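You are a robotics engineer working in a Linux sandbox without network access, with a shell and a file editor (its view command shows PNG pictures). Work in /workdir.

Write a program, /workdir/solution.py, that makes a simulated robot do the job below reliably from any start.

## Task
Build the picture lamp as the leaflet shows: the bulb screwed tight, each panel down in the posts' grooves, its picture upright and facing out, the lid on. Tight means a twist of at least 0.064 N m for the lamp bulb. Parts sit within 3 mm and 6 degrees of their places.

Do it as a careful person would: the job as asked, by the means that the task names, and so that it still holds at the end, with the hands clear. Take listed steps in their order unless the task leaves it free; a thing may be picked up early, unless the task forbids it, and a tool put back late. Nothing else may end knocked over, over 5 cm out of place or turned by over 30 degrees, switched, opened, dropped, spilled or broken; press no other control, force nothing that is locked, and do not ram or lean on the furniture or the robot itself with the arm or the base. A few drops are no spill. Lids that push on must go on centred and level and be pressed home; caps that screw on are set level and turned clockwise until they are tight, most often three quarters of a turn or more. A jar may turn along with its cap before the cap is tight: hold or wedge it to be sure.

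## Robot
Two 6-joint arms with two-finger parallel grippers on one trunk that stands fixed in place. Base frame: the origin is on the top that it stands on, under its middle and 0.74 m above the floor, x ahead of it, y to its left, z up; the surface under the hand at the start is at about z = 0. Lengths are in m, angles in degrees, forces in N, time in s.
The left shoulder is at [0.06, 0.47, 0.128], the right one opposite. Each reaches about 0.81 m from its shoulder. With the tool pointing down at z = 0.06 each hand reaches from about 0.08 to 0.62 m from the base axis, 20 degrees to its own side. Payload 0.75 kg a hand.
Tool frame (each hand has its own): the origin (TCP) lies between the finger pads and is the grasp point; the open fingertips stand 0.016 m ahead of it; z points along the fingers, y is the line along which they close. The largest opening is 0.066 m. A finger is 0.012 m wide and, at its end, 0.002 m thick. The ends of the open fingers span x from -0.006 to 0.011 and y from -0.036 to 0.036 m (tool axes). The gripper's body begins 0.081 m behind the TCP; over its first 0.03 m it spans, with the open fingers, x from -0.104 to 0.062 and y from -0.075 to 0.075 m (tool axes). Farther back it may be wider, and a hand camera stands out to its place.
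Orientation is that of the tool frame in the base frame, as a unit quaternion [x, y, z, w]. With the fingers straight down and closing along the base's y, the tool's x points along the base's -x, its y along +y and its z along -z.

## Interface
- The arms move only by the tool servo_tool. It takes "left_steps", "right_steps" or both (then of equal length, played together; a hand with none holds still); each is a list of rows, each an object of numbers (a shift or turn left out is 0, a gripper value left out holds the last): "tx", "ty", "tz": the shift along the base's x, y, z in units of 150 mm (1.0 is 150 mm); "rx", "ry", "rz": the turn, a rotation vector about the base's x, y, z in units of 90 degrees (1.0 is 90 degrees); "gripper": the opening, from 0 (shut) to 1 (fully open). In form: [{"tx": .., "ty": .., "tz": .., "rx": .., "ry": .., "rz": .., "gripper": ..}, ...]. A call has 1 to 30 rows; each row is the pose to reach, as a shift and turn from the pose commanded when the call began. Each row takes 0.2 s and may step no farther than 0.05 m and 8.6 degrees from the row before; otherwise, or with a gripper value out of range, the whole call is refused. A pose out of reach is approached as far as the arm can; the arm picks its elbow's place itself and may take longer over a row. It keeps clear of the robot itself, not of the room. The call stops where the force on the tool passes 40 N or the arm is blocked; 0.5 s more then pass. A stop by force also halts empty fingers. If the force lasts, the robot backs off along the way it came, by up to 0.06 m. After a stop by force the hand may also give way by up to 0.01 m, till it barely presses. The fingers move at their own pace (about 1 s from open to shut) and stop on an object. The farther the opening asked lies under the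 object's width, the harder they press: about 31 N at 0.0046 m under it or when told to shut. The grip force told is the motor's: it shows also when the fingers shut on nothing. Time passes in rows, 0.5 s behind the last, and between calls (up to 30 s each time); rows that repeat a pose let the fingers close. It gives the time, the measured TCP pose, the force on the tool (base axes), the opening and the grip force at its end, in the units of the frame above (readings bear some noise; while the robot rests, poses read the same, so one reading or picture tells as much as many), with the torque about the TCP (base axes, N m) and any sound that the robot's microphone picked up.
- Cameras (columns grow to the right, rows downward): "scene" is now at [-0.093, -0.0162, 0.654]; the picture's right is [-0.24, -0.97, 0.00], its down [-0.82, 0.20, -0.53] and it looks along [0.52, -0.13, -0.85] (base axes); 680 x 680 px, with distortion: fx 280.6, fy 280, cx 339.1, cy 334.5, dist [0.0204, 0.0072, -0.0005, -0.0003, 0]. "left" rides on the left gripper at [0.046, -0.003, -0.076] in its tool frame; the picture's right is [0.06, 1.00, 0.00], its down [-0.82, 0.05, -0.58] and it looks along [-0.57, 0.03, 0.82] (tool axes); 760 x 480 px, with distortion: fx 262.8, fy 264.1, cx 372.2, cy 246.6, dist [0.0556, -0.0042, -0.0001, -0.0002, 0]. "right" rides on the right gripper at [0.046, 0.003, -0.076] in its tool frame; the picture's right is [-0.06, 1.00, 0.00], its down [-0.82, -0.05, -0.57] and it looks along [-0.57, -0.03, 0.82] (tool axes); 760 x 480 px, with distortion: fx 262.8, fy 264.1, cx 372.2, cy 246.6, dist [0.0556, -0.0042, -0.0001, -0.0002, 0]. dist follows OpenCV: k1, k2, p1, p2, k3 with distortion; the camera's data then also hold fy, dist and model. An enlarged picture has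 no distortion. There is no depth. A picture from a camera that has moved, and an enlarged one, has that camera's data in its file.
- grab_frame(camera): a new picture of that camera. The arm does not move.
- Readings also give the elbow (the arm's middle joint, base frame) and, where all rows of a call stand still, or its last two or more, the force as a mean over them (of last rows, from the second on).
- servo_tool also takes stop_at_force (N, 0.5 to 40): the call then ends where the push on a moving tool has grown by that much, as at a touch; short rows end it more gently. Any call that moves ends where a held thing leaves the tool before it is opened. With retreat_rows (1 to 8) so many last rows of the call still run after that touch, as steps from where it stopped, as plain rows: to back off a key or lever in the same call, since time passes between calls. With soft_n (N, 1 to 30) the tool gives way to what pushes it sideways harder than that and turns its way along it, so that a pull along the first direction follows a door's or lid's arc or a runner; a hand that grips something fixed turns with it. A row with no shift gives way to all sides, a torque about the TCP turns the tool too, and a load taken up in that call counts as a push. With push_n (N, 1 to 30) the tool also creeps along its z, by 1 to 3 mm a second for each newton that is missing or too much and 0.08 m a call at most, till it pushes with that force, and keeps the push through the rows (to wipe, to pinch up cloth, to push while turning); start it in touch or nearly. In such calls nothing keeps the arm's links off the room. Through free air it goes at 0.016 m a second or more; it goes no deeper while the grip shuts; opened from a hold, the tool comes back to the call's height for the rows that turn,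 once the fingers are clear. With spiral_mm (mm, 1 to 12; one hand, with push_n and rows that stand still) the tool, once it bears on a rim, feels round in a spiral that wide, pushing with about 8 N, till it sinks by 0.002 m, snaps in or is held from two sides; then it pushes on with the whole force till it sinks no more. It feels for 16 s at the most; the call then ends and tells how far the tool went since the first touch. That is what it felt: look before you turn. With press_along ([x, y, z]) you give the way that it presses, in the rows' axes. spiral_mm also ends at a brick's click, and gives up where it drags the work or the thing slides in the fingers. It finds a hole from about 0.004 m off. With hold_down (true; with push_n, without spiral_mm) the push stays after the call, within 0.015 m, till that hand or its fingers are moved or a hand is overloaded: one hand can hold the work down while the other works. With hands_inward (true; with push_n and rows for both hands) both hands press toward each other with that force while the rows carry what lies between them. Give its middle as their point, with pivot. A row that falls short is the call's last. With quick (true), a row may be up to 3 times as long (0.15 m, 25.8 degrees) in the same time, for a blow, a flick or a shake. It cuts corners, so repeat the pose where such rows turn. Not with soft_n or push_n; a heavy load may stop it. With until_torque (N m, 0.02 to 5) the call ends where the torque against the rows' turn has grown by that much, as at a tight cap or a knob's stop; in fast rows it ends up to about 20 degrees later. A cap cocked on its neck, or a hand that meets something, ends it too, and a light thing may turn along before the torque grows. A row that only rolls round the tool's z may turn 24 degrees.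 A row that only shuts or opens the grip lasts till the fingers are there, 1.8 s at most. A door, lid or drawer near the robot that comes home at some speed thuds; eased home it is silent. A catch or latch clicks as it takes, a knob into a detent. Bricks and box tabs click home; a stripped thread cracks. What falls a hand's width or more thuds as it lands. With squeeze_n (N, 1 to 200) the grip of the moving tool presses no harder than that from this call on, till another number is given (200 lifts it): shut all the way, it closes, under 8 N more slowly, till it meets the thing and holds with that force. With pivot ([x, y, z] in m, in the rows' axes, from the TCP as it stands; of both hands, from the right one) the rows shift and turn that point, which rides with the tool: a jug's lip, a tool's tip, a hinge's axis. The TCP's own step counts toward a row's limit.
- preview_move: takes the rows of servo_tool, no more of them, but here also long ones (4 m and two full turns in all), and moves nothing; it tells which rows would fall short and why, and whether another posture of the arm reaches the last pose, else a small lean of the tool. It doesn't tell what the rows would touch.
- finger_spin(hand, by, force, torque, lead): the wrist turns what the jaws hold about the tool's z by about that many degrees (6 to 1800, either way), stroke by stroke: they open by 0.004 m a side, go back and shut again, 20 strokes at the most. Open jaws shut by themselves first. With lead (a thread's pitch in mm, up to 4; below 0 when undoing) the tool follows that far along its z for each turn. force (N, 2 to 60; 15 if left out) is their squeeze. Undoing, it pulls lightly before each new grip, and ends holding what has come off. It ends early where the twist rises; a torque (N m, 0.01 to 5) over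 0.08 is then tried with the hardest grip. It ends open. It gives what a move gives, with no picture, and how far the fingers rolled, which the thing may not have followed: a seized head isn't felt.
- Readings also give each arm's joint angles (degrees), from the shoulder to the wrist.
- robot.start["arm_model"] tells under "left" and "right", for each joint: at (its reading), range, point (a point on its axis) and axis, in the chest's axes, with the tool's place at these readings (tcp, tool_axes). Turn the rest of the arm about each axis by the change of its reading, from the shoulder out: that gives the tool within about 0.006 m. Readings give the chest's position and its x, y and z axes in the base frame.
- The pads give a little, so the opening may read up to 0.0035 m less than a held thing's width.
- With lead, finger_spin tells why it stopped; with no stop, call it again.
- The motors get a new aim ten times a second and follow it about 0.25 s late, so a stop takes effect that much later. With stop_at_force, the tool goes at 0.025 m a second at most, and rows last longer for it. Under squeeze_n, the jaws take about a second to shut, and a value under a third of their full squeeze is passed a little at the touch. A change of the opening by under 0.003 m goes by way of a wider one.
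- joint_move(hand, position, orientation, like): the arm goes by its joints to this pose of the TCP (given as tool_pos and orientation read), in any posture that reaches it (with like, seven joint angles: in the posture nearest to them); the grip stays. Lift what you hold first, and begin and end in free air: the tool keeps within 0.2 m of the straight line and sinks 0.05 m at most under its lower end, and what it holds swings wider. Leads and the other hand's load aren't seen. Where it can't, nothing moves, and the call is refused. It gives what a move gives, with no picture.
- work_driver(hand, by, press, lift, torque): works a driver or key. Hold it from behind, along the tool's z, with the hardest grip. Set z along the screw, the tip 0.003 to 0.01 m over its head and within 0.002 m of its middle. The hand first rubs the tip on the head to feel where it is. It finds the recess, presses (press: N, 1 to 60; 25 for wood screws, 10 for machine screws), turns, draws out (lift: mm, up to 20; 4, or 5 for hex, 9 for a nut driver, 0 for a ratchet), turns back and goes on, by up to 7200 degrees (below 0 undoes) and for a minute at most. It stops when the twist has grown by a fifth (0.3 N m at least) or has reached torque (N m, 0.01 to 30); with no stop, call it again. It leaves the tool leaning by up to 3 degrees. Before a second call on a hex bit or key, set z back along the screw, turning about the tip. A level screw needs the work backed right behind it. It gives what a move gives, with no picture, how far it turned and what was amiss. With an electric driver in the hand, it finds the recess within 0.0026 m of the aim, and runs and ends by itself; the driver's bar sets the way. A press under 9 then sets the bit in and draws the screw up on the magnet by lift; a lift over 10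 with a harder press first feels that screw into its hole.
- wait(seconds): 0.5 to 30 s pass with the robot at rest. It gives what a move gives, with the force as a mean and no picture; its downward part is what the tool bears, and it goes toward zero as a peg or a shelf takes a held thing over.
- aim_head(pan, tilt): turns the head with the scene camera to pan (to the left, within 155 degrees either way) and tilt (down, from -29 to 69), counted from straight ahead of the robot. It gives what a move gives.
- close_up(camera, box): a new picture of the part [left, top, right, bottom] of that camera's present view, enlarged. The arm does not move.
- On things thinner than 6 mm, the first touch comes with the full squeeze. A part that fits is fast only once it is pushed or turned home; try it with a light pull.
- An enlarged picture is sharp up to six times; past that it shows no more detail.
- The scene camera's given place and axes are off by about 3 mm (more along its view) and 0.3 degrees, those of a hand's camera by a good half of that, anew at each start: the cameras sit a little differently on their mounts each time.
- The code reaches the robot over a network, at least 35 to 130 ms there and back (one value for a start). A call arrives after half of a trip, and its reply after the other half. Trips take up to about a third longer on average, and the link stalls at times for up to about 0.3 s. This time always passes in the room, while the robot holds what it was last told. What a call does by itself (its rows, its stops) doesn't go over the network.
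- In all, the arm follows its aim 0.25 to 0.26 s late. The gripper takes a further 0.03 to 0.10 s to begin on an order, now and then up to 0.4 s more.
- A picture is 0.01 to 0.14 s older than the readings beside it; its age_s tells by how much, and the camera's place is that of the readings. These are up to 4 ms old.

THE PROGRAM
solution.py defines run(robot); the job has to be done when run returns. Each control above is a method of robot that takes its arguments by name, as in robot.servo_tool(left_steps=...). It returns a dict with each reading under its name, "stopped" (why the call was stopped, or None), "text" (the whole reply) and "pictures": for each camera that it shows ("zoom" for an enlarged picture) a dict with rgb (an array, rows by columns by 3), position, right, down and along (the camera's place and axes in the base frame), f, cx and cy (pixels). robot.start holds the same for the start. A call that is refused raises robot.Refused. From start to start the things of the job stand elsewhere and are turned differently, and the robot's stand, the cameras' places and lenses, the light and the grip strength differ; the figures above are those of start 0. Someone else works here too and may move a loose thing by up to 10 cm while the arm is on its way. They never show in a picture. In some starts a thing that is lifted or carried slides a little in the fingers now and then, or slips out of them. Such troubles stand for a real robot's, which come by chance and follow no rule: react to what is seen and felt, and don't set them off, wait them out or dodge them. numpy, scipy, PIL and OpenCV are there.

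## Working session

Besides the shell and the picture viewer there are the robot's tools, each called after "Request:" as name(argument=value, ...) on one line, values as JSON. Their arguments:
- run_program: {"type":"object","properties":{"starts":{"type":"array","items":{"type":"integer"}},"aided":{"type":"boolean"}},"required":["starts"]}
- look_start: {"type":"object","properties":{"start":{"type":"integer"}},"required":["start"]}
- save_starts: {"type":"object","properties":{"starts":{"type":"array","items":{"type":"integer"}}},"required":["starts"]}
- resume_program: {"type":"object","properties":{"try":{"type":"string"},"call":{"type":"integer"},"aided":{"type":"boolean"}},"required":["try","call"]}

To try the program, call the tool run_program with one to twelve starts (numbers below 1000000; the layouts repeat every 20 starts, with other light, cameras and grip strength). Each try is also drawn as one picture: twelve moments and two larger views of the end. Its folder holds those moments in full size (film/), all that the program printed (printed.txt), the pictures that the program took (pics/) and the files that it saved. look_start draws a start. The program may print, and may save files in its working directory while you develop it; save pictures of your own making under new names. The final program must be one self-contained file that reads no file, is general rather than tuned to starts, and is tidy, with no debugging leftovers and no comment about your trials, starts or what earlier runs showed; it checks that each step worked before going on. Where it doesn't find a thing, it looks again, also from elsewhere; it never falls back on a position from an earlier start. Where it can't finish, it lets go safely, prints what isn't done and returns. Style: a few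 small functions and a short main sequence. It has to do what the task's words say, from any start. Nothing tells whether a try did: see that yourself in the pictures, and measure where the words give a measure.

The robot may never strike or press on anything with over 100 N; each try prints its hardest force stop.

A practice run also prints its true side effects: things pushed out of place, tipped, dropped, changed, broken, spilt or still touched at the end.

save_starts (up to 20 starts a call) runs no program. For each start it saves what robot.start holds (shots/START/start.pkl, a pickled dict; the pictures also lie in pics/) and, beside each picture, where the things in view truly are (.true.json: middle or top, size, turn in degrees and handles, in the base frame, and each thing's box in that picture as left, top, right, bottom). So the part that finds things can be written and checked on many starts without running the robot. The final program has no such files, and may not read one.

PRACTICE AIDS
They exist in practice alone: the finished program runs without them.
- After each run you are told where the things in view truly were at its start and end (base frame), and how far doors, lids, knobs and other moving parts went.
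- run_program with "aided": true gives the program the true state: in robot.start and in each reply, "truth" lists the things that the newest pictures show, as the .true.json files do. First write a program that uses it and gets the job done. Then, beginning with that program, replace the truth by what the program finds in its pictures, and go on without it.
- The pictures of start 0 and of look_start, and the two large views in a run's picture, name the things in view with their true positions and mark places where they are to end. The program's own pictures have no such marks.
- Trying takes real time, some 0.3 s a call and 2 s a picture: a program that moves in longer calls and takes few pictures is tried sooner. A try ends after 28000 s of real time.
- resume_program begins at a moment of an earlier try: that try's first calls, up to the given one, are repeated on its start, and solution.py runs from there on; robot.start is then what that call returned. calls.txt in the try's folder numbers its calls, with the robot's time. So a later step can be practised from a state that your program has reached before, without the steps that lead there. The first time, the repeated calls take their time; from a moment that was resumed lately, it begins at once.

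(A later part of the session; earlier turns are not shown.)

View /workdir/runs/046_start307/film.png

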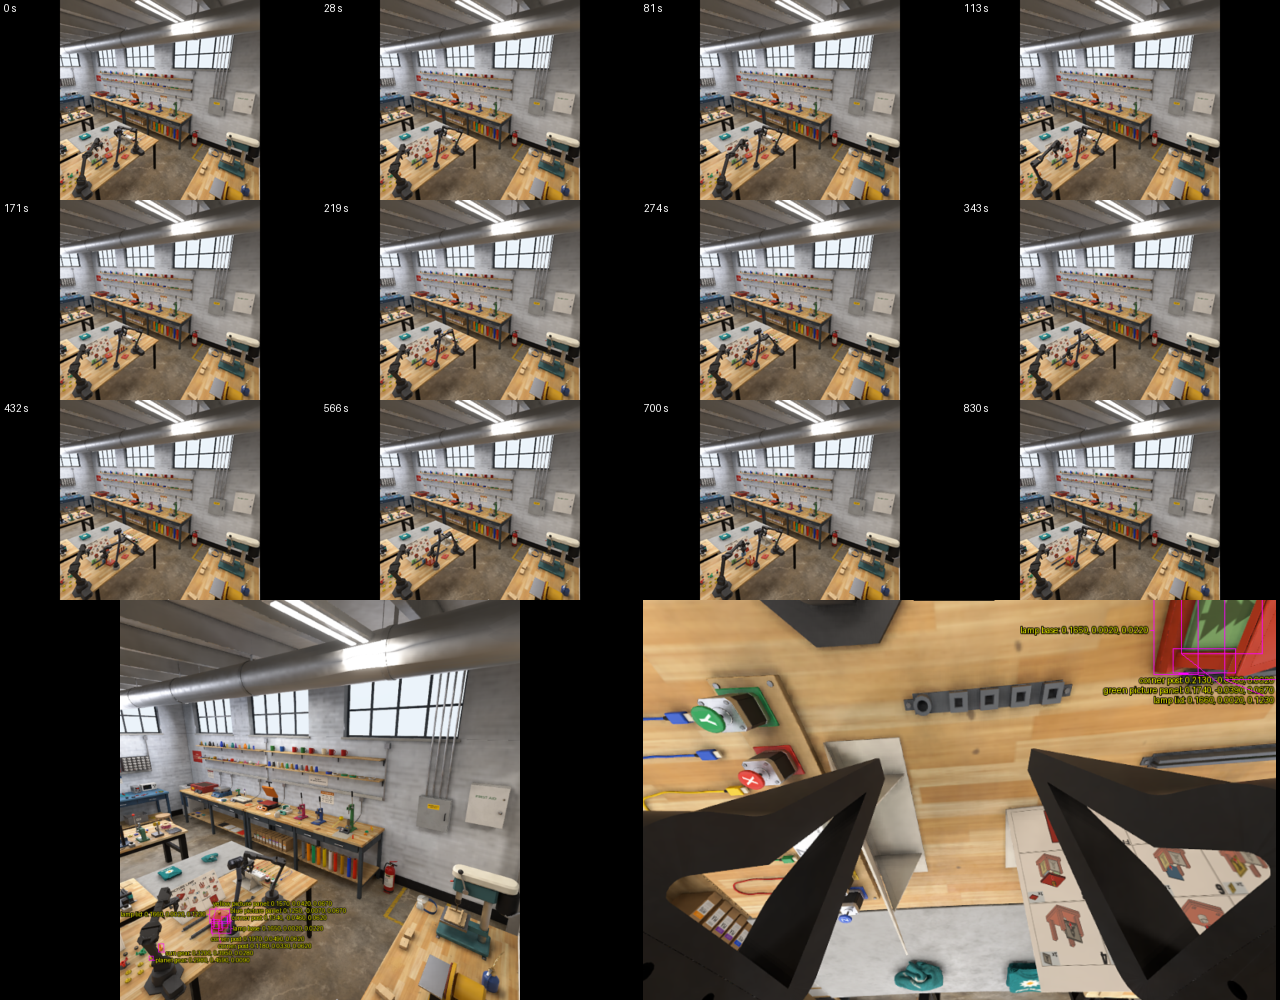

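Request:
run_program(starts=[400,401,402,403,404,405,406,407,408,409])

```text
start 400: the program ran to its end; ended at 66 s after 44 calls; force stops 0; side effects: none; picture: runs/047_start400/film.png
truly, at the start (base frame, m): lamp base middle [0.173, -0.069, 0.022], turned 137.0 degrees; corner post middle [0.24, -0.182, 0.053], turned 90.0 degrees; corner post middle [0.24, -0.229, 0.053], turned 90.0 degrees; corner post middle [0.24, -0.276, 0.053], turned 0.0 degrees; corner post middle [0.24, -0.323, 0.053], turned -90.0 degrees; white picture panel middle [0.371, 0.06, 0.044], turned -90.0 degrees; yellow picture panel middle [0.241, 0.165, 0.044], turned -90.0 degrees; blue picture panel middle [0.241, 0.06, 0.044], turned -90.0 degrees; green picture panel middle [0.371, 0.165, 0.044], turned -90.0 degrees; lamp lid middle [0.367, -0.341, 0.021], turned -120.0 degrees; lamp bulb middle [0.333, -0.193, 0.033], turned -163.0 degrees; leaflet middle [0.554, -0.013, 0.133], turned -86.0 degrees; sun gear middle [0.32, 0.395, 0.028], turned -90.0 degrees; wiring chart middle [0.47, -0.496, 0.098], turned 0.0 degrees; shaft cap middle [0.24, 0.405, 0.006], turned 0.0 degrees
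truly, at the end (base frame, m): lamp base middle [0.171, -0.067, 0.022], turned 137.0 degrees; corner post middle [0.24, -0.182, 0.053], turned 90.0 degrees; corner post middle [0.24, -0.229, 0.053], turned 90.0 degrees; corner post middle [0.24, -0.276, 0.053], turned 0.0 degrees; corner post middle [0.24, -0.323, 0.053], turned -90.0 degrees; white picture panel middle [0.371, 0.06, 0.044], turned -90.0 degrees; yellow picture panel middle [0.241, 0.165, 0.044], turned -90.0 degrees; blue picture panel middle [0.241, 0.06, 0.044], turned -90.0 degrees; green picture panel middle [0.371, 0.165, 0.044], turned -90.0 degrees; lamp lid middle [0.367, -0.341, 0.021], turned -120.0 degrees; lamp bulb middle [0.333, -0.193, 0.033], turned -163.0 degrees; leaflet middle [0.554, -0.013, 0.133], turned -86.0 degrees; wiring chart middle [0.47, -0.496, 0.098], turned 0.0 degrees
Trouble: the left arm was stopped: stopped in row 1 (left hand): the held thing left the tool; the commanded pose is now the measured one
Trouble: row 1 steps farther than a row can; nothing moved
Trouble: row 1 steps farther than a row can; nothing moved
Trouble: row 1 steps farther than a row can; nothing moved
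Trouble: row 1 steps farther than a row can; nothing moved
Trouble: row 1 steps farther than a row can; nothing moved
Trouble: row 1 steps farther than a row can; nothing moved
Trouble: row 1 steps farther than a row can; nothing moved
Not done: setting out the base, setting the bulb in, screwing the bulb tight, post 1, post 2, post 3, post 4, the white panel, the yellow panel, the blue panel, the green panel, the lid

start 401: the program ran to its end; ended at 718 s after 406 calls; force stops 0; side effects: none; picture: runs/047_start401/film.png
truly, at the start (base frame, m): lamp base middle [0.382, -0.02, 0.022], turned -83.0 degrees; corner post middle [0.24, -0.132, 0.053], turned 90.0 degrees; corner post middle [0.24, -0.179, 0.053], turned 90.0 degrees; corner post middle [0.24, -0.226, 0.053], turned 0.0 degrees; corner post middle [0.24, -0.273, 0.053], turned -90.0 degrees; white picture panel middle [0.371, 0.11, 0.044], turned -90.0 degrees; yellow picture panel middle [0.241, 0.215, 0.044], turned -90.0 degrees; blue picture panel middle [0.241, 0.11, 0.044], turned -90.0 degrees; green picture panel middle [0.371, 0.215, 0.044], turned -90.0 degrees; lamp lid middle [0.373, -0.245, 0.021], turned -14.0 degrees; lamp bulb middle [0.188, -0.221, 0.033], turned 29.0 degrees; wiring chart middle [0.47, -0.446, 0.098], turned 0.0 degrees; leaflet middle [0.642, -0.095, 0.133], turned -77.0 degrees; sun gear middle [0.32, 0.445, 0.028], turned -90.0 degrees; gearbox crank middle [0.41, 0.45, 0.016], turned -20.0 degrees; shaft cap middle [0.24, 0.455, 0.006], turned 0.0 degrees
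truly, at the end (base frame, m): lamp base middle [0.17, -0.001, 0.022], turned -47.0 degrees; corner post middle [0.172, 0.056, 0.062], turned 43.0 degrees; corner post middle [0.114, 0.001, 0.062], turned 133.0 degrees; corner post middle [0.227, -0.002, 0.062], turned -47.0 degrees; corner post middle [0.169, -0.057, 0.062], turned -136.0 degrees; white picture panel middle [0.142, 0.029, 0.067], turned -137.0 degrees; yellow picture panel middle [0.14, -0.029, 0.067], turned -47.0 degrees; blue picture panel middle [0.199, -0.031, 0.067], turned 43.0 degrees; green picture panel middle [0.2, 0.027, 0.067], turned 134.0 degrees; lamp lid middle [0.17, 0.0, 0.123], turned -47.0 degrees; shaft cap middle [0.24, 0.455, 0.006], turned 0.0 degrees; sun gear middle [0.32, 0.445, 0.028], turned -90.0 degrees; planet gear middle [0.298, 0.509, 0.009], turned -68.0 degrees; planet gear middle [0.232, 0.529, 0.009], turned -68.0 degrees; wiring chart middle [0.47, -0.446, 0.098], turned 0.0 degrees; gearbox crank middle [0.41, 0.45, 0.016], turned -20.0 degrees
The lamp is built.

start 402: the program ran to its end; ended at 235 s after 135 calls; force stops 0; side effects: none; picture: runs/047_start402/film.png
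truly, at the start (base frame, m): lamp base middle [0.257, -0.011, 0.022], turned 103.0 degrees; corner post middle [0.24, -0.132, 0.053], turned 90.0 degrees; corner post middle [0.24, -0.179, 0.053], turned 90.0 degrees; corner post middle [0.24, -0.226, 0.053], turned 0.0 degrees; corner post middle [0.24, -0.273, 0.053], turned -90.0 degrees; white picture panel middle [0.371, 0.11, 0.044], turned -90.0 degrees; yellow picture panel middle [0.241, 0.215, 0.044], turned -90.0 degrees; blue picture panel middle [0.241, 0.11, 0.044], turned -90.0 degrees; green picture panel middle [0.371, 0.215, 0.044], turned -90.0 degrees; lamp lid middle [0.412, -0.197, 0.021], turned 88.0 degrees; lamp bulb middle [0.104, -0.277, 0.033], turned 84.0 degrees; wiring chart middle [0.47, -0.446, 0.098], turned 0.0 degrees; leaflet middle [0.602, -0.062, 0.133], turned -92.0 degrees; sun gear middle [0.32, 0.445, 0.028], turned -90.0 degrees; gearbox crank middle [0.41, 0.45, 0.016], turned -20.0 degrees
truly, at the end (base frame, m): lamp base middle [0.171, 0.001, 0.022], turned 136.0 degrees; corner post middle [0.24, -0.132, 0.053], turned 90.0 degrees; corner post middle [0.24, -0.179, 0.053], turned 90.0 degrees; corner post middle [0.24, -0.226, 0.053], turned 0.0 degrees; corner post middle [0.24, -0.273, 0.053], turned -90.0 degrees; white picture panel middle [0.371, 0.11, 0.044], turned -90.0 degrees; yellow picture panel middle [0.241, 0.215, 0.044], turned -90.0 degrees; blue picture panel middle [0.241, 0.11, 0.044], turned -90.0 degrees; green picture panel middle [0.371, 0.215, 0.044], turned -90.0 degrees; lamp lid middle [0.412, -0.197, 0.021], turned 88.0 degrees; lamp bulb middle [0.104, -0.277, 0.033], turned 84.0 degrees; shaft cap middle [0.24, 0.455, 0.006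], turned 0.0 degrees; sun gear middle [0.32, 0.445, 0.028], turned -90.0 degrees; planet gear middle [0.298, 0.509, 0.009], turned -68.0 degrees; planet gear middle [0.232, 0.529, 0.009], turned -68.0 degrees; wiring chart middle [0.47, -0.446, 0.098], turned 0.0 degrees
Trouble: the bulb is not where it was expected
Trouble: the bulb is not where it was expected
Trouble: the bulb is not where it was expected
Trouble: the bulb is not where it was expected
Not done: setting the bulb in, screwing the bulb tight, post 1, post 2, post 3, post 4, the white panel, the yellow panel, the blue panel, the green panel, the lid

start 403: the program ran to its end; ended at 718 s after 406 calls; force stops 0; side effects: none; picture: runs/047_start403/film.png
truly, at the start (base frame, m): lamp base middle [0.21, -0.015, 0.023], turned 150.0 degrees; corner post middle [0.19, -0.132, 0.053], turned 90.0 degrees; corner post middle [0.19, -0.179, 0.053], turned 90.0 degrees; corner post middle [0.19, -0.226, 0.053], turned 0.0 degrees; corner post middle [0.19, -0.273, 0.053], turned -90.0 degrees; white picture panel middle [0.321, 0.11, 0.044], turned -90.0 degrees; yellow picture panel middle [0.191, 0.215, 0.044], turned -90.0 degrees; blue picture panel middle [0.191, 0.11, 0.044], turned -90.0 degrees; green picture panel middle [0.321, 0.215, 0.044], turned -90.0 degrees; lamp lid middle [0.332, -0.213, 0.021], turned -133.0 degrees; lamp bulb middle [0.351, -0.032, 0.033], turned 31.0 degrees; leaflet middle [0.581, -0.001, 0.133], turned -91.0 degrees; sun gear middle [0.27, 0.445, 0.028], turned -90.0 degrees; gearbox crank middle [0.36, 0.45, 0.016], turned -20.0 degrees; shaft cap middle [0.19, 0.455, 0.006], turned 0.0 degrees; wiring chart middle [0.422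, -0.445, 0.098], turned -1.0 degrees
truly, at the end (base frame, m): lamp base middle [0.171, -0.015, 0.022], turned 87.0 degrees; corner post middle [0.133, 0.026, 0.062], turned 87.0 degrees; corner post middle [0.129, -0.053, 0.062], turned 177.0 degrees; corner post middle [0.209, -0.057, 0.062], turned -93.0 degrees; white picture panel middle [0.212, -0.017, 0.067], turned 87.0 degrees; blue picture panel middle [0.129, -0.013, 0.067], turned -93.0 degrees; green picture panel middle [0.169, -0.057, 0.067], turned -2.0 degrees; lamp lid middle [0.17, -0.015, 0.123], turned 178.0 degrees; lamp bulb middle [0.171, -0.015, 0.06], turned 13.0 degrees; sun gear middle [0.27, 0.445, 0.028], turned -90.0 degrees; shaft cap middle [0.19, 0.455, 0.006], turned 0.0 degrees; wiring chart middle [0.422, -0.445, 0.098], turned -1.0 degrees; planet gear middle [0.248, 0.509, 0.009], turned -68.0 degrees; gearbox crank middle [0.36, 0.45, 0.016], turned -20.0 degrees; planet gear middle [0.182, 0.529, 0.009], turned -68.0 degrees; middle carrier middle [0.333, 0.532, 0.02], turned -70.0 degrees
The lamp is built.

start 404: the program ran to its end; ended at 746 s after 408 calls; force stops 0; side effects: none; picture: runs/047_start404/film.png
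truly, at the start (base frame, m): lamp base middle [0.273, -0.019, 0.022], turned 177.0 degrees; corner post middle [0.24, -0.132, 0.053], turned 90.0 degrees; corner post middle [0.24, -0.179, 0.053], turned 90.0 degrees; corner post middle [0.24, -0.226, 0.053], turned 0.0 degrees; corner post middle [0.24, -0.273, 0.053], turned -90.0 degrees; white picture panel middle [0.371, 0.11, 0.044], turned -90.0 degrees; yellow picture panel middle [0.241, 0.215, 0.044], turned -90.0 degrees; blue picture panel middle [0.241, 0.11, 0.044], turned -90.0 degrees; green picture panel middle [0.371, 0.215, 0.044], turned -90.0 degrees; lamp lid middle [0.399, -0.183, 0.021], turned -91.0 degrees; lamp bulb middle [0.492, -0.265, 0.033], turned 110.0 degrees; leaflet middle [0.642, 0.038, 0.133], turned -78.0 degrees; wiring chart middle [0.47, -0.446, 0.098], turned 0.0 degrees; sun gear middle [0.32, 0.445, 0.028], turned -90.0 degrees; gearbox crank middle [0.41, 0.45, 0.016], turned -20.0 degrees
truly, at the end (base frame, m): lamp base middle [0.171, 0.003, 0.022], turned -139.0 degrees; corner post middle [0.175, 0.059, 0.062], turned 42.0 degrees; corner post middle [0.115, 0.006, 0.062], turned 131.0 degrees; corner post middle [0.228, -0.001, 0.062], turned -49.0 degrees; corner post middle [0.168, -0.054, 0.062], turned -139.0 degrees; white picture panel middle [0.14, -0.025, 0.067], turned -49.0 degrees; yellow picture panel middle [0.199, -0.029, 0.067], turned 41.0 degrees; green picture panel middle [0.144, 0.033, 0.067], turned -139.0 degrees; lamp lid middle [0.172, 0.003, 0.123], turned -49.0 degrees; shaft cap middle [0.24, 0.455, 0.006], turned 0.0 degrees; sun gear middle [0.32, 0.445, 0.028], turned -90.0 degrees; planet gear middle [0.298, 0.509, 0.009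], turned -68.0 degrees; planet gear middle [0.232, 0.529, 0.009], turned -68.0 degrees; wiring chart middle [0.47, -0.446, 0.098], turned 0.0 degrees; gearbox crank middle [0.41, 0.45, 0.016], turned -20.0 degrees; middle carrier middle [0.383, 0.532, 0.02], turned -70.0 degrees
The lamp is built.

start 405: the program ran to its end; ended at 742 s after 410 calls; force stops 0; side effects: none; picture: runs/047_start405/film.png
truly, at the start (base frame, m): lamp base middle [0.246, -0.073, 0.022], turned 162.0 degrees; corner post middle [0.24, -0.182, 0.053], turned 90.0 degrees; corner post middle [0.24, -0.229, 0.053], turned 90.0 degrees; corner post middle [0.24, -0.276, 0.053], turned 0.0 degrees; corner post middle [0.24, -0.323, 0.053], turned -90.0 degrees; white picture panel middle [0.371, 0.06, 0.044], turned -90.0 degrees; yellow picture panel middle [0.241, 0.165, 0.044], turned -90.0 degrees; blue picture panel middle [0.241, 0.06, 0.044], turned -90.0 degrees; green picture panel middle [0.371, 0.165, 0.044], turned -90.0 degrees; lamp lid middle [0.405, -0.283, 0.021], turned 162.0 degrees; lamp bulb middle [0.288, -0.389, 0.033], turned -160.0 degrees; middle carrier middle [0.383, 0.482, 0.02], turned -70.0 degrees; output carrier middle [0.368, 0.6, 0.03], turned -90.0 degrees; gearbox crank middle [0.41, 0.4, 0.016], turned -20.0 degrees; thumb nut middle [0.475, 0.495, 0.009], turned 0.0 degrees; sun gear middle [0.32, 0.395, 0.028], turned -90.0 degrees
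truly, at the end (base frame, m): lamp base middle [0.163, -0.005, 0.022], turned 102.0 degrees; corner post middle [0.115, 0.026, 0.062], turned 102.0 degrees; corner post middle [0.211, -0.036, 0.062], turned -78.0 degrees; corner post middle [0.133, -0.053, 0.062], turned -167.0 degrees; white picture panel middle [0.154, 0.035, 0.067], turned -168.0 degrees; yellow picture panel middle [0.123, -0.013, 0.067], turned -78.0 degrees; blue picture panel middle [0.172, -0.046, 0.067], turned 12.0 degrees; green picture panel middle [0.203, 0.004, 0.067], turned 102.0 degrees; lamp lid middle [0.163, -0.004, 0.123], turned 102.0 degrees; shaft cap middle [0.24, 0.405, 0.006], turned 0.0 degrees; sun gear middle [0.32, 0.395, 0.028], turned -90.0 degrees; planet gear middle [0.298, 0.459, 0.009], turned -68.0 degrees; planet gear middle [0.232, 0.479, 0.009], turned -68.0 degrees; gearbox crank middle [0.41, 0.4, 0.016], turned -20.0 degrees; middle carrier middle [0.383, 0.482, 0.02], turned -70.0 degrees; planet gear middle [0.298, 0.527, 0.009], turned -79.0 degrees
The lamp is built.

start 406: the program ran to its end; ended at 754 s after 410 calls; force stops 0; side effects: none; picture: runs/047_start406/film.png
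truly, at the start (base frame, m): lamp base middle [0.07, 0.17, 0.022], turned -117.0 degrees; corner post middle [0.24, 0.068, 0.053], turned 90.0 degrees; corner post middle [0.24, 0.021, 0.053], turned 90.0 degrees; corner post middle [0.24, -0.026, 0.053], turned 0.0 degrees; corner post middle [0.24, -0.073, 0.053], turned -90.0 degrees; white picture panel middle [0.371, 0.31, 0.044], turned -90.0 degrees; yellow picture panel middle [0.241, 0.415, 0.044], turned -90.0 degrees; blue picture panel middle [0.241, 0.31, 0.044], turned -90.0 degrees; green picture panel middle [0.371, 0.415, 0.044], turned -90.0 degrees; lamp lid middle [0.364, 0.072, 0.021], turned 150.0 degrees; lamp bulb middle [0.362, -0.096, 0.033], turned -101.0 degrees; wiring chart middle [0.47, -0.246, 0.098], turned 0.0 degrees; leaflet middle [0.601, 0.168, 0.133], turned -87.0 degrees; sun gear middle [0.32, 0.645, 0.028], turned -90.0 degrees; shaft cap middle [0.24, 0.655, 0.006], turned 0.0 degrees; gearbox crank middle [0.41, 0.65, 0.016], turned -20.0 degrees
truly, at the end (base frame, m): lamp base middle [0.156, -0.001, 0.022], turned 174.0 degrees; corner post middle [0.12, 0.043, 0.062], turned 84.0 degrees; corner post middle [0.2, 0.035, 0.062], turned -6.0 degrees; corner post middle [0.112, -0.037, 0.062], turned 174.0 degrees; corner post middle [0.192, -0.044, 0.062], turned -96.0 degrees; white picture panel middle [0.115, 0.003, 0.067], turned -95.0 degrees; yellow picture panel middle [0.152, -0.042, 0.067], turned -6.0 degrees; blue picture panel middle [0.197, -0.005, 0.067], turned 84.0 degrees; green picture panel middle [0.16, 0.04, 0.067], turned 174.0 degrees; lamp lid middle [0.156, -0.001, 0.123], turned 84.0 degrees; lamp bulb middle [0.156, -0.001, 0.06],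 turned -105.0 degrees; wiring chart middle [0.47, -0.246, 0.098], turned 0.0 degrees; sun gear middle [0.32, 0.645, 0.028], turned -90.0 degrees; shaft cap middle [0.24, 0.655, 0.006], turned 0.0 degrees
The lamp is built.

start 407: the program ran to its end; ended at 785 s after 451 calls; force stops 0; side effects: none; picture: runs/047_start407/film.png
truly, at the start (base frame, m): lamp base middle [0.338, -0.069, 0.022], turned 163.0 degrees; corner post middle [0.24, -0.182, 0.053], turned 90.0 degrees; corner post middle [0.24, -0.229, 0.053], turned 90.0 degrees; corner post middle [0.24, -0.276, 0.053], turned 0.0 degrees; corner post middle [0.24, -0.323, 0.053], turned -90.0 degrees; white picture panel middle [0.371, 0.06, 0.044], turned -90.0 degrees; yellow picture panel middle [0.241, 0.165, 0.044], turned -90.0 degrees; blue picture panel middle [0.241, 0.06, 0.044], turned -90.0 degrees; green picture panel middle [0.371, 0.165, 0.044], turned -90.0 degrees; lamp lid middle [0.096, -0.238, 0.021], turned -71.0 degrees; lamp bulb middle [0.324, -0.237, 0.033], turned 136.0 degrees; leaflet middle [0.543, -0.019, 0.133], turned -87.0 degrees; wiring chart middle [0.47, -0.496, 0.098], turned 0.0 degrees; sun gear middle [0.32, 0.395, 0.028], turned -90.0 degrees; shaft cap middle [0.24, 0.405, 0.006], turned 0.0 degrees; gearbox crank middle [0.41, 0.4, 0.016], turned -20.0 degrees
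truly, at the end (base frame, m): lamp base middle [0.164, -0.024, 0.022], turned 117.0 degrees; corner post middle [0.182, 0.03, 0.062], turned 26.0 degrees; corner post middle [0.111, -0.006, 0.062], turned 116.0 degrees; corner post middle [0.218, -0.042, 0.062], turned -63.0 degrees; corner post middle [0.147, -0.078, 0.062], turned -153.0 degrees; white picture panel middle [0.146, 0.013, 0.067], turned -154.0 degrees; yellow picture panel middle [0.127, -0.042, 0.067], turned -63.0 degrees; blue picture panel middle [0.183, -0.061, 0.067], turned 26.0 degrees; green picture panel middle [0.201, -0.006, 0.067], turned 117.0 degrees; lamp lid middle [0.165, -0.024, 0.123], turned -63.0 degrees; lamp bulb middle [0.164, -0.024, 0.06], turned 165.0 degrees; shaft cap middle [0.24, 0.405, 0.006], turned 0.0 degrees; sun gear middle [0.32, 0.395, 0.028], turned -90.0 degrees; planet gear middle [0.298, 0.459, 0.009], turned -68.0 degrees; planet gear middle [0.232, 0.479, 0.009], turned -68.0 degrees; gearbox crank middle [0.41, 0.4, 0.016], turned -20.0 degrees
Trouble: the lid is not where it was expected
The lamp is built.

start 408: the program ran to its end; ended at 716 s after 400 calls; force stops 0; side effects: none; picture: runs/047_start408/film.png
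truly, at the start (base frame, m): lamp base middle [0.382, 0.006, 0.022], turned 58.0 degrees; corner post middle [0.24, -0.082, 0.053], turned 90.0 degrees; corner post middle [0.24, -0.129, 0.053], turned 90.0 degrees; corner post middle [0.24, -0.176, 0.053], turned 0.0 degrees; corner post middle [0.24, -0.223, 0.053], turned -90.0 degrees; white picture panel middle [0.371, 0.16, 0.044], turned -90.0 degrees; yellow picture panel middle [0.241, 0.265, 0.044], turned -90.0 degrees; blue picture panel middle [0.241, 0.16, 0.044], turned -90.0 degrees; green picture panel middle [0.371, 0.265, 0.044], turned -90.0 degrees; lamp lid middle [0.109, -0.108, 0.021], turned -71.0 degrees; lamp bulb middle [0.325, -0.222, 0.033], turned 14.0 degrees; leaflet middle [0.601, 0.018, 0.133], turned -97.0 degrees; wiring chart middle [0.47, -0.396, 0.098], turned 0.0 degrees; sun gear middle [0.32, 0.495, 0.028], turned -90.0 degrees
truly, at the end (base frame, m): lamp base middle [0.199, 0.007, 0.022], turned 24.0 degrees; corner post middle [0.147, 0.028, 0.062], turned 114.0 degrees; corner post middle [0.252, -0.013, 0.062], turned -66.0 degrees; corner post middle [0.179, -0.045, 0.062], turned -156.0 degrees; white picture panel middle [0.183, 0.045, 0.067], turned -156.0 degrees; yellow picture panel middle [0.162, -0.009, 0.067], turned -66.0 degrees; blue picture panel middle [0.217, -0.031, 0.067], turned 23.0 degrees; green picture panel middle [0.238, 0.024, 0.067], turned 114.0 degrees; lamp lid middle [0.2, 0.008, 0.123], turned -66.0 degrees; lamp bulb middle [0.199, 0.007, 0.06], turned 22.0 degrees; shaft cap middle [0.24, 0.505, 0.006], turned 0.0 degrees; sun gear middle [0.32, 0.495, 0.028], turned -90.0 degrees; wiring chart middle [0.47, -0.396, 0.098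], turned 0.0 degrees; planet gear middle [0.298, 0.559, 0.009], turned -68.0 degrees; planet gear middle [0.232, 0.579, 0.009], turned -68.0 degrees; gearbox crank middle [0.41, 0.5, 0.016], turned -20.0 degrees
The lamp is built.

start 409: the program ran to its end; ended at 765 s after 424 calls; force stops 0; side effects: none; picture: runs/047_start409/film.png
truly, at the start (base frame, m): lamp base middle [0.332, -0.059, 0.022], turned 97.0 degrees; corner post middle [0.24, -0.082, 0.053], turned 90.0 degrees; corner post middle [0.24, -0.129, 0.053], turned 90.0 degrees; corner post middle [0.24, -0.176, 0.053], turned 0.0 degrees; corner post middle [0.24, -0.223, 0.053], turned -90.0 degrees; white picture panel middle [0.371, 0.16, 0.044], turned -90.0 degrees; yellow picture panel middle [0.241, 0.265, 0.044], turned -90.0 degrees; blue picture panel middle [0.241, 0.16, 0.044], turned -90.0 degrees; green picture panel middle [0.371, 0.265, 0.044], turned -90.0 degrees; lamp lid middle [0.376, -0.207, 0.021], turned -154.0 degrees; lamp bulb middle [0.092, -0.225, 0.033], turned -33.0 degrees; leaflet middle [0.57, -0.066, 0.133], turned -88.0 degrees; wiring chart middle [0.47, -0.396, 0.098], turned 0.0 degrees
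truly, at the end (base frame, m): lamp base middle [0.17, -0.004, 0.022], turned -138.0 degrees; corner post middle [0.173, 0.052, 0.062], turned 43.0 degrees; corner post middle [0.114, -0.002, 0.062], turned 132.0 degrees; corner post middle [0.227, -0.007, 0.062], turned -48.0 degrees; corner post middle [0.167, -0.061, 0.062], turned -138.0 degrees; white picture panel middle [0.14, -0.033, 0.067], turned -48.0 degrees; yellow picture panel middle [0.198, -0.036, 0.067], turned 42.0 degrees; green picture panel middle [0.142, 0.026, 0.067], turned -138.0 degrees; lamp lid middle [0.17, -0.005, 0.123], turned -48.0 degrees; shaft cap middle [0.24, 0.505, 0.006], turned 0.0 degrees; sun gear middle [0.32, 0.495, 0.028], turned -90.0 degrees; wiring chart middle [0.47, -0.396, 0.098], turned 0.0 degrees; planet gear middle [0.298, 0.559, 0.009], turned -68.0 degrees; planet gear middle [0.232, 0.579, 0.009], turned -68.0 degrees; gearbox crank middle [0.41, 0.5, 0.016], turned -20.0 degrees; middle carrier middle [0.383, 0.582, 0.02], turned -70.0 degrees
The lamp is built.
```

```bash
cd /workdir && cut -c1-260 runs/047_start400/calls.txt | tail -32; ls runs/047_start400 runs/047_start400/pics | head -70
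```

```text
6 10.4 s servo_tool
7 11.6 s aim_head
8 11.6 s grab_frame
9 11.7 s close_up
10 11.8 s close_up
11 11.8 s close_up
12 11.9 s close_up
13 12.0 s close_up
14 12.1 s close_up
15 27.5 s servo_tool
16 32.0 s servo_tool
17 32.1 s close_up
18 33.4 s servo_tool
19 36.6 s servo_tool
20 36.6 s close_up
21 38.0 s servo_tool
22 44.6 s servo_tool
23 45.4 s servo_tool
24 45.5 s close_up
25 48.7 s servo_tool
26 48.7 s close_up
27 52.0 s servo_tool
28 53.1 s servo_tool
29 54.7 s servo_tool
30 55.5 s servo_tool
31 57.0 s servo_tool
32 58.7 s servo_tool
33 60.4 s servo_tool
34 62.0 s servo_tool
35 63.7 s servo_tool
36 65.4 s servo_tool
37 66.4 s servo_tool
runs/047_start400:
calls.txt
film
film.png
pics
printed.txt
solution.py

runs/047_start400/pics:
000_left.json
000_left.png
000_right.json
000_right.png
000_scene.json
000_scene.png
009_scene.json
009_scene.png
010_zoom.json
010_zoom.png
011_zoom.json
011_zoom.png
012_zoom.json
012_zoom.png
013_zoom.json
013_zoom.png
014_zoom.json
014_zoom.png
015_zoom.json
015_zoom.png
019_zoom.json
019_zoom.png
023_zoom.json
023_zoom.png
028_zoom.json
028_zoom.png
030_zoom.json
030_zoom.png
```

View /workdir/runs/047_start400/film.png

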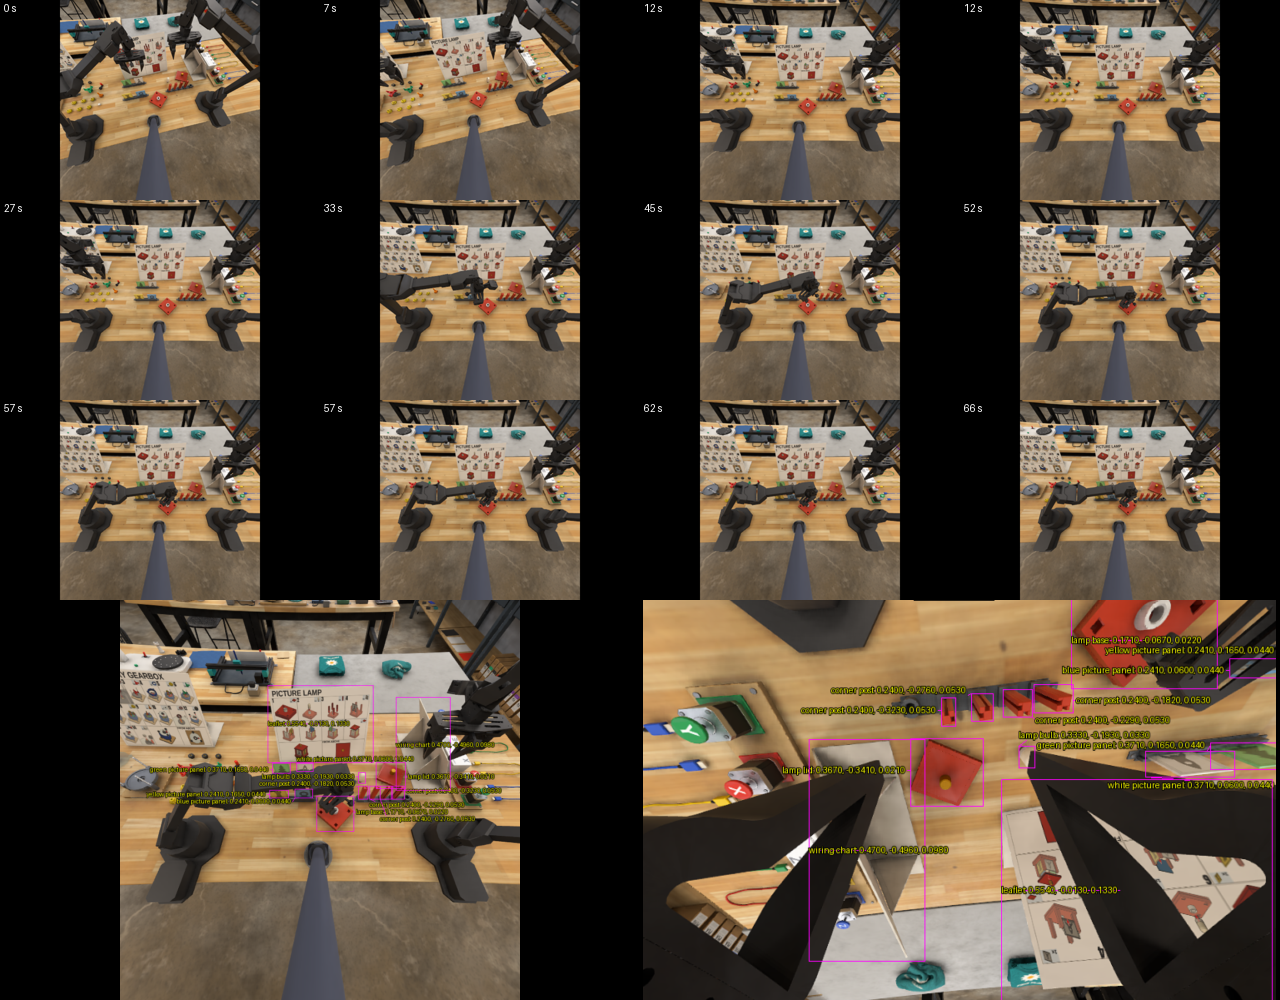

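View /workdir/runs/047_start402/film.png

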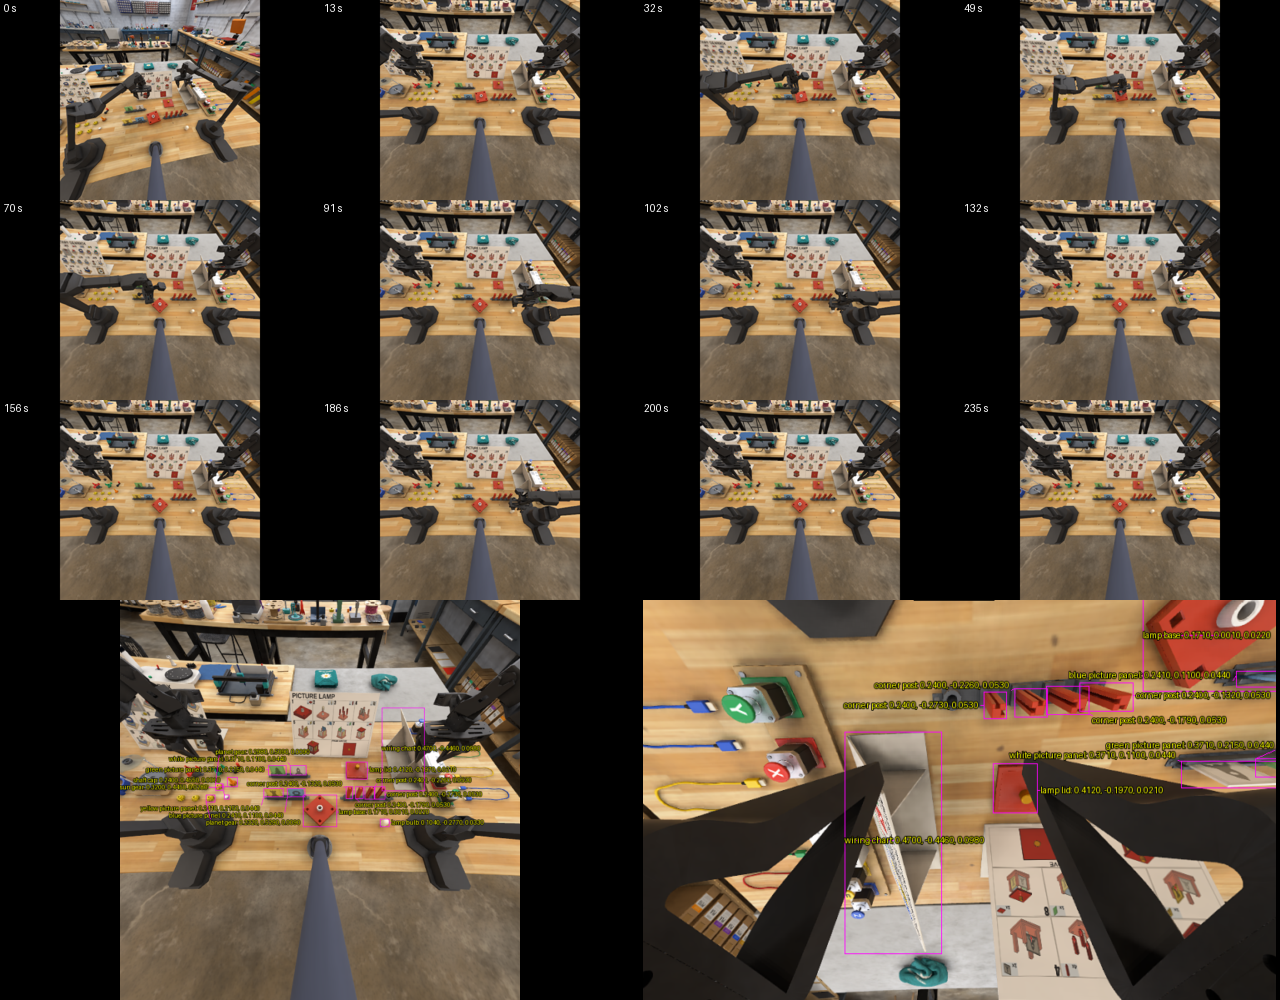

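```bash
cd /workdir && cat mont.py; ls runs/047_start402/pics/*.png | tr '\n' ' '; cat t.py | head -40; cat rep.py; cat stub.py; cat build.py
```

```text
import sys,cv2,numpy as np
def mont(ims,cols,out,scale=1.0):
    ims=[cv2.imread(i) if isinstance(i,str) else i for i in ims]
    if scale!=1: ims=[cv2.resize(i,None,fx=scale,fy=scale,interpolation=cv2.INTER_AREA if scale<1 else cv2.INTER_CUBIC) for i in ims]
    h=max(i.shape[0] for i in ims);w=max(i.shape[1] for i in ims)
    r=(len(ims)+cols-1)//cols
    M=np.zeros((r*h,cols*w,3),np.uint8)
    for k,i in enumerate(ims): M[k//cols*h:k//cols*h+i.shape[0],k%cols*w:k%cols*w+i.shape[1]]=i
    cv2.imwrite(out,M)
if __name__=='__main__':
    mont(sys.argv[4:],int(sys.argv[2]),sys.argv[1],float(sys.argv[3]))
runs/047_start402/pics/000_left.png runs/047_start402/pics/000_right.png runs/047_start402/pics/000_scene.png runs/047_start402/pics/010_scene.png runs/047_start402/pics/011_zoom.png runs/047_start402/pics/012_zoom.png runs/047_start402/pics/013_zoom.png runs/047_start402/pics/014_zoom.png runs/047_start402/pics/015_zoom.png runs/047_start402/pics/016_zoom.png runs/047_start402/pics/020_zoom.png runs/047_start402/pics/024_zoom.png runs/047_start402/pics/028_zoom.png runs/047_start402/pics/031_zoom.png runs/047_start402/pics/038_zoom.png runs/047_start402/pics/049_zoom.png runs/047_start402/pics/055_zoom.png runs/047_start402/pics/059_zoom.png runs/047_start402/pics/063_zoom.png runs/047_start402/pics/064_zoom.png runs/047_start402/pics/065_zoom.png runs/047_start402/pics/067_zoom.png runs/047_start402/pics/068_zoom.png runs/047_start402/pics/070_zoom.png runs/047_start402/pics/084_scene.png runs/047_start402/pics/085_zoom.png runs/047_start402/pics/086_zoom.png runs/047_start402/pics/087_zoom.png runs/047_start402/pics/088_zoom.png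 runs/047_start402/pics/089_zoom.png runs/047_start402/pics/090_zoom.png runs/047_start402/pics/094_zoom.png runs/047_start402/pics/095_zoom.png runs/047_start402/pics/096_zoom.png runs/047_start402/pics/099_zoom.png runs/047_start402/pics/100_zoom.png runs/047_start402/pics/101_zoom.png runs/047_start402/pics/115_scene.png runs/047_start402/pics/116_zoom.png runs/047_start402/pics/117_zoom.png runs/047_start402/pics/118_zoom.png runs/047_start402/pics/119_zoom.png runs/047_start402/pics/120_zoom.png runs/047_start402/pics/121_zoom.png runs/047_start402/pics/125_zoom.png runs/047_start402/pics/126_zoom.png runs/047_start402/pics/127_zoom.png runs/047_start402/pics/129_zoom.png runs/047_start402/pics/130_zoom.png runs/047_start402/pics/131_zoom.png runs/047_start402/pics/145_scene.png runs/047_start402/pics/146_zoom.png runs/047_start402/pics/147_zoom.png runs/047_start402/pics/148_zoom.png runs/047_start402/pics/149_zoom.png runs/047_start402/pics/150_zoom.png runs/047_start402/pics/151_zoom.png runs/047_start402/pics/155_zoom.png runs/047_start402/pics/156_zoom.png runs/047_start402/pics/157_zoom.png import sys,time; sys.path.insert(0,'dev')
import ld
from ld import *
Arm.debug=lambda *a:0; LG=[]; Bench.log=lambda b,p,c:LG.append("%d,%d,%d:%.1f"%(*p[:2,3]*1e3,round(yaw_of(p)/DEG),c))
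for d in sorted(sum((glob.glob('runs/'+p+'*') for p in sys.argv[1:]),[])):
    n=int(d.split('start')[1])
    class R: start=pickle.load(open('shots/%d/start.pkl'%(n%20),'rb'))
    t0=time.time(); b=Bench(R); v=loadfit(d+'/f001.pkl')
    def dbg(s):
        im=draw(s.view,[*b.loose,*b.lamp()])
        for p in s.view.project(b.arms[0].obstacles[len(TRUNK.corners()):]*[1,1,0]): cv2.circle(im,tuple(np.int32(p)),3,(255,0,0),-1)
        b.im=im
    b.views=lambda:[v]; b.debug=dbg; b.survey(["bulb", "post", *PANELS, "lid"]); t1=time.time()
    spot=b.work_spot(); f=lambda p:'%s%.1f/%.0f'%(p.arm.side[0],p.cost,np.arcsin(p.grip[2,0])/DEG+1e-6) if p else 'NONE'
    out=[n,len(b.loose),spot[:2,3]*1e3,round(yaw_of(spot)/DEG),'base',f(b.plan(b.lamp()[0],[spot@q for q in around(np.eye(4))]))]; b.place=spot; b.arm=b.arms[0]
    cv2.imwrite('v/sv%d.jpg'%n,draw(v,b.lamp(),im=b.im,col=(0,0,0)))
    def build_in(b,name,seats):
        x=b.at_hand(name); p=b.plan(x,[b.place@s for s in seats]); out.append(name[:2]+':'+f(p)); b.loose.remove(x); b.built.append(part(name,seats[p.goal if p else 0]))
    ld.build_in=build_in
    for _,s in STEPS[2:3]+STEPS[4:]: s(b)
    print(*out,'%.0fs'%(time.time()-t1),*LG[:6],flush=True); LG.clear()
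def rep(f,a,b,cnt=1):
    f='/workdir/'+f; s=open(f).read(); assert s.count(a)==cnt,(s.count(a),a); open(f,'w').write(s.replace(a,b))
def between(f,a,z,b):
    f='/workdir/'+f; s=open(f).read(); i=s.index(a); j=s.index(z,i) if z else len(s); open(f,'w').write(s[:i]+b+s[j:])
import sys; sys.path.insert(0,'/workdir/dev')
from dbg import *
def run(robot): main(robot)
import glob,re,sys
parts=[''.join(l for l in open(f) if '#DEV' not in l).strip('\n') for f in sorted(glob.glob('/workdir/src/*.py'))]
s='\n\n\n'.join(parts)+'\n'
out=sys.argv[1] if len(sys.argv)>1 else '/workdir/final.py'
open(out,'w').write(s); compile(s,out,'exec')
L=s.splitlines(); print(len(L),'lines; long:',[(i+1,len(l)) for i,l in enumerate(L) if len(l)>120])
names=set(re.findall(r'def (\w+)',s))|set(re.findall(r'\b[A-Z][A-Z_]{2,}\b',s))
print('unused:',[n for n in names if len(re.findall(r'\b'+n+r'\b',s))<2])
```

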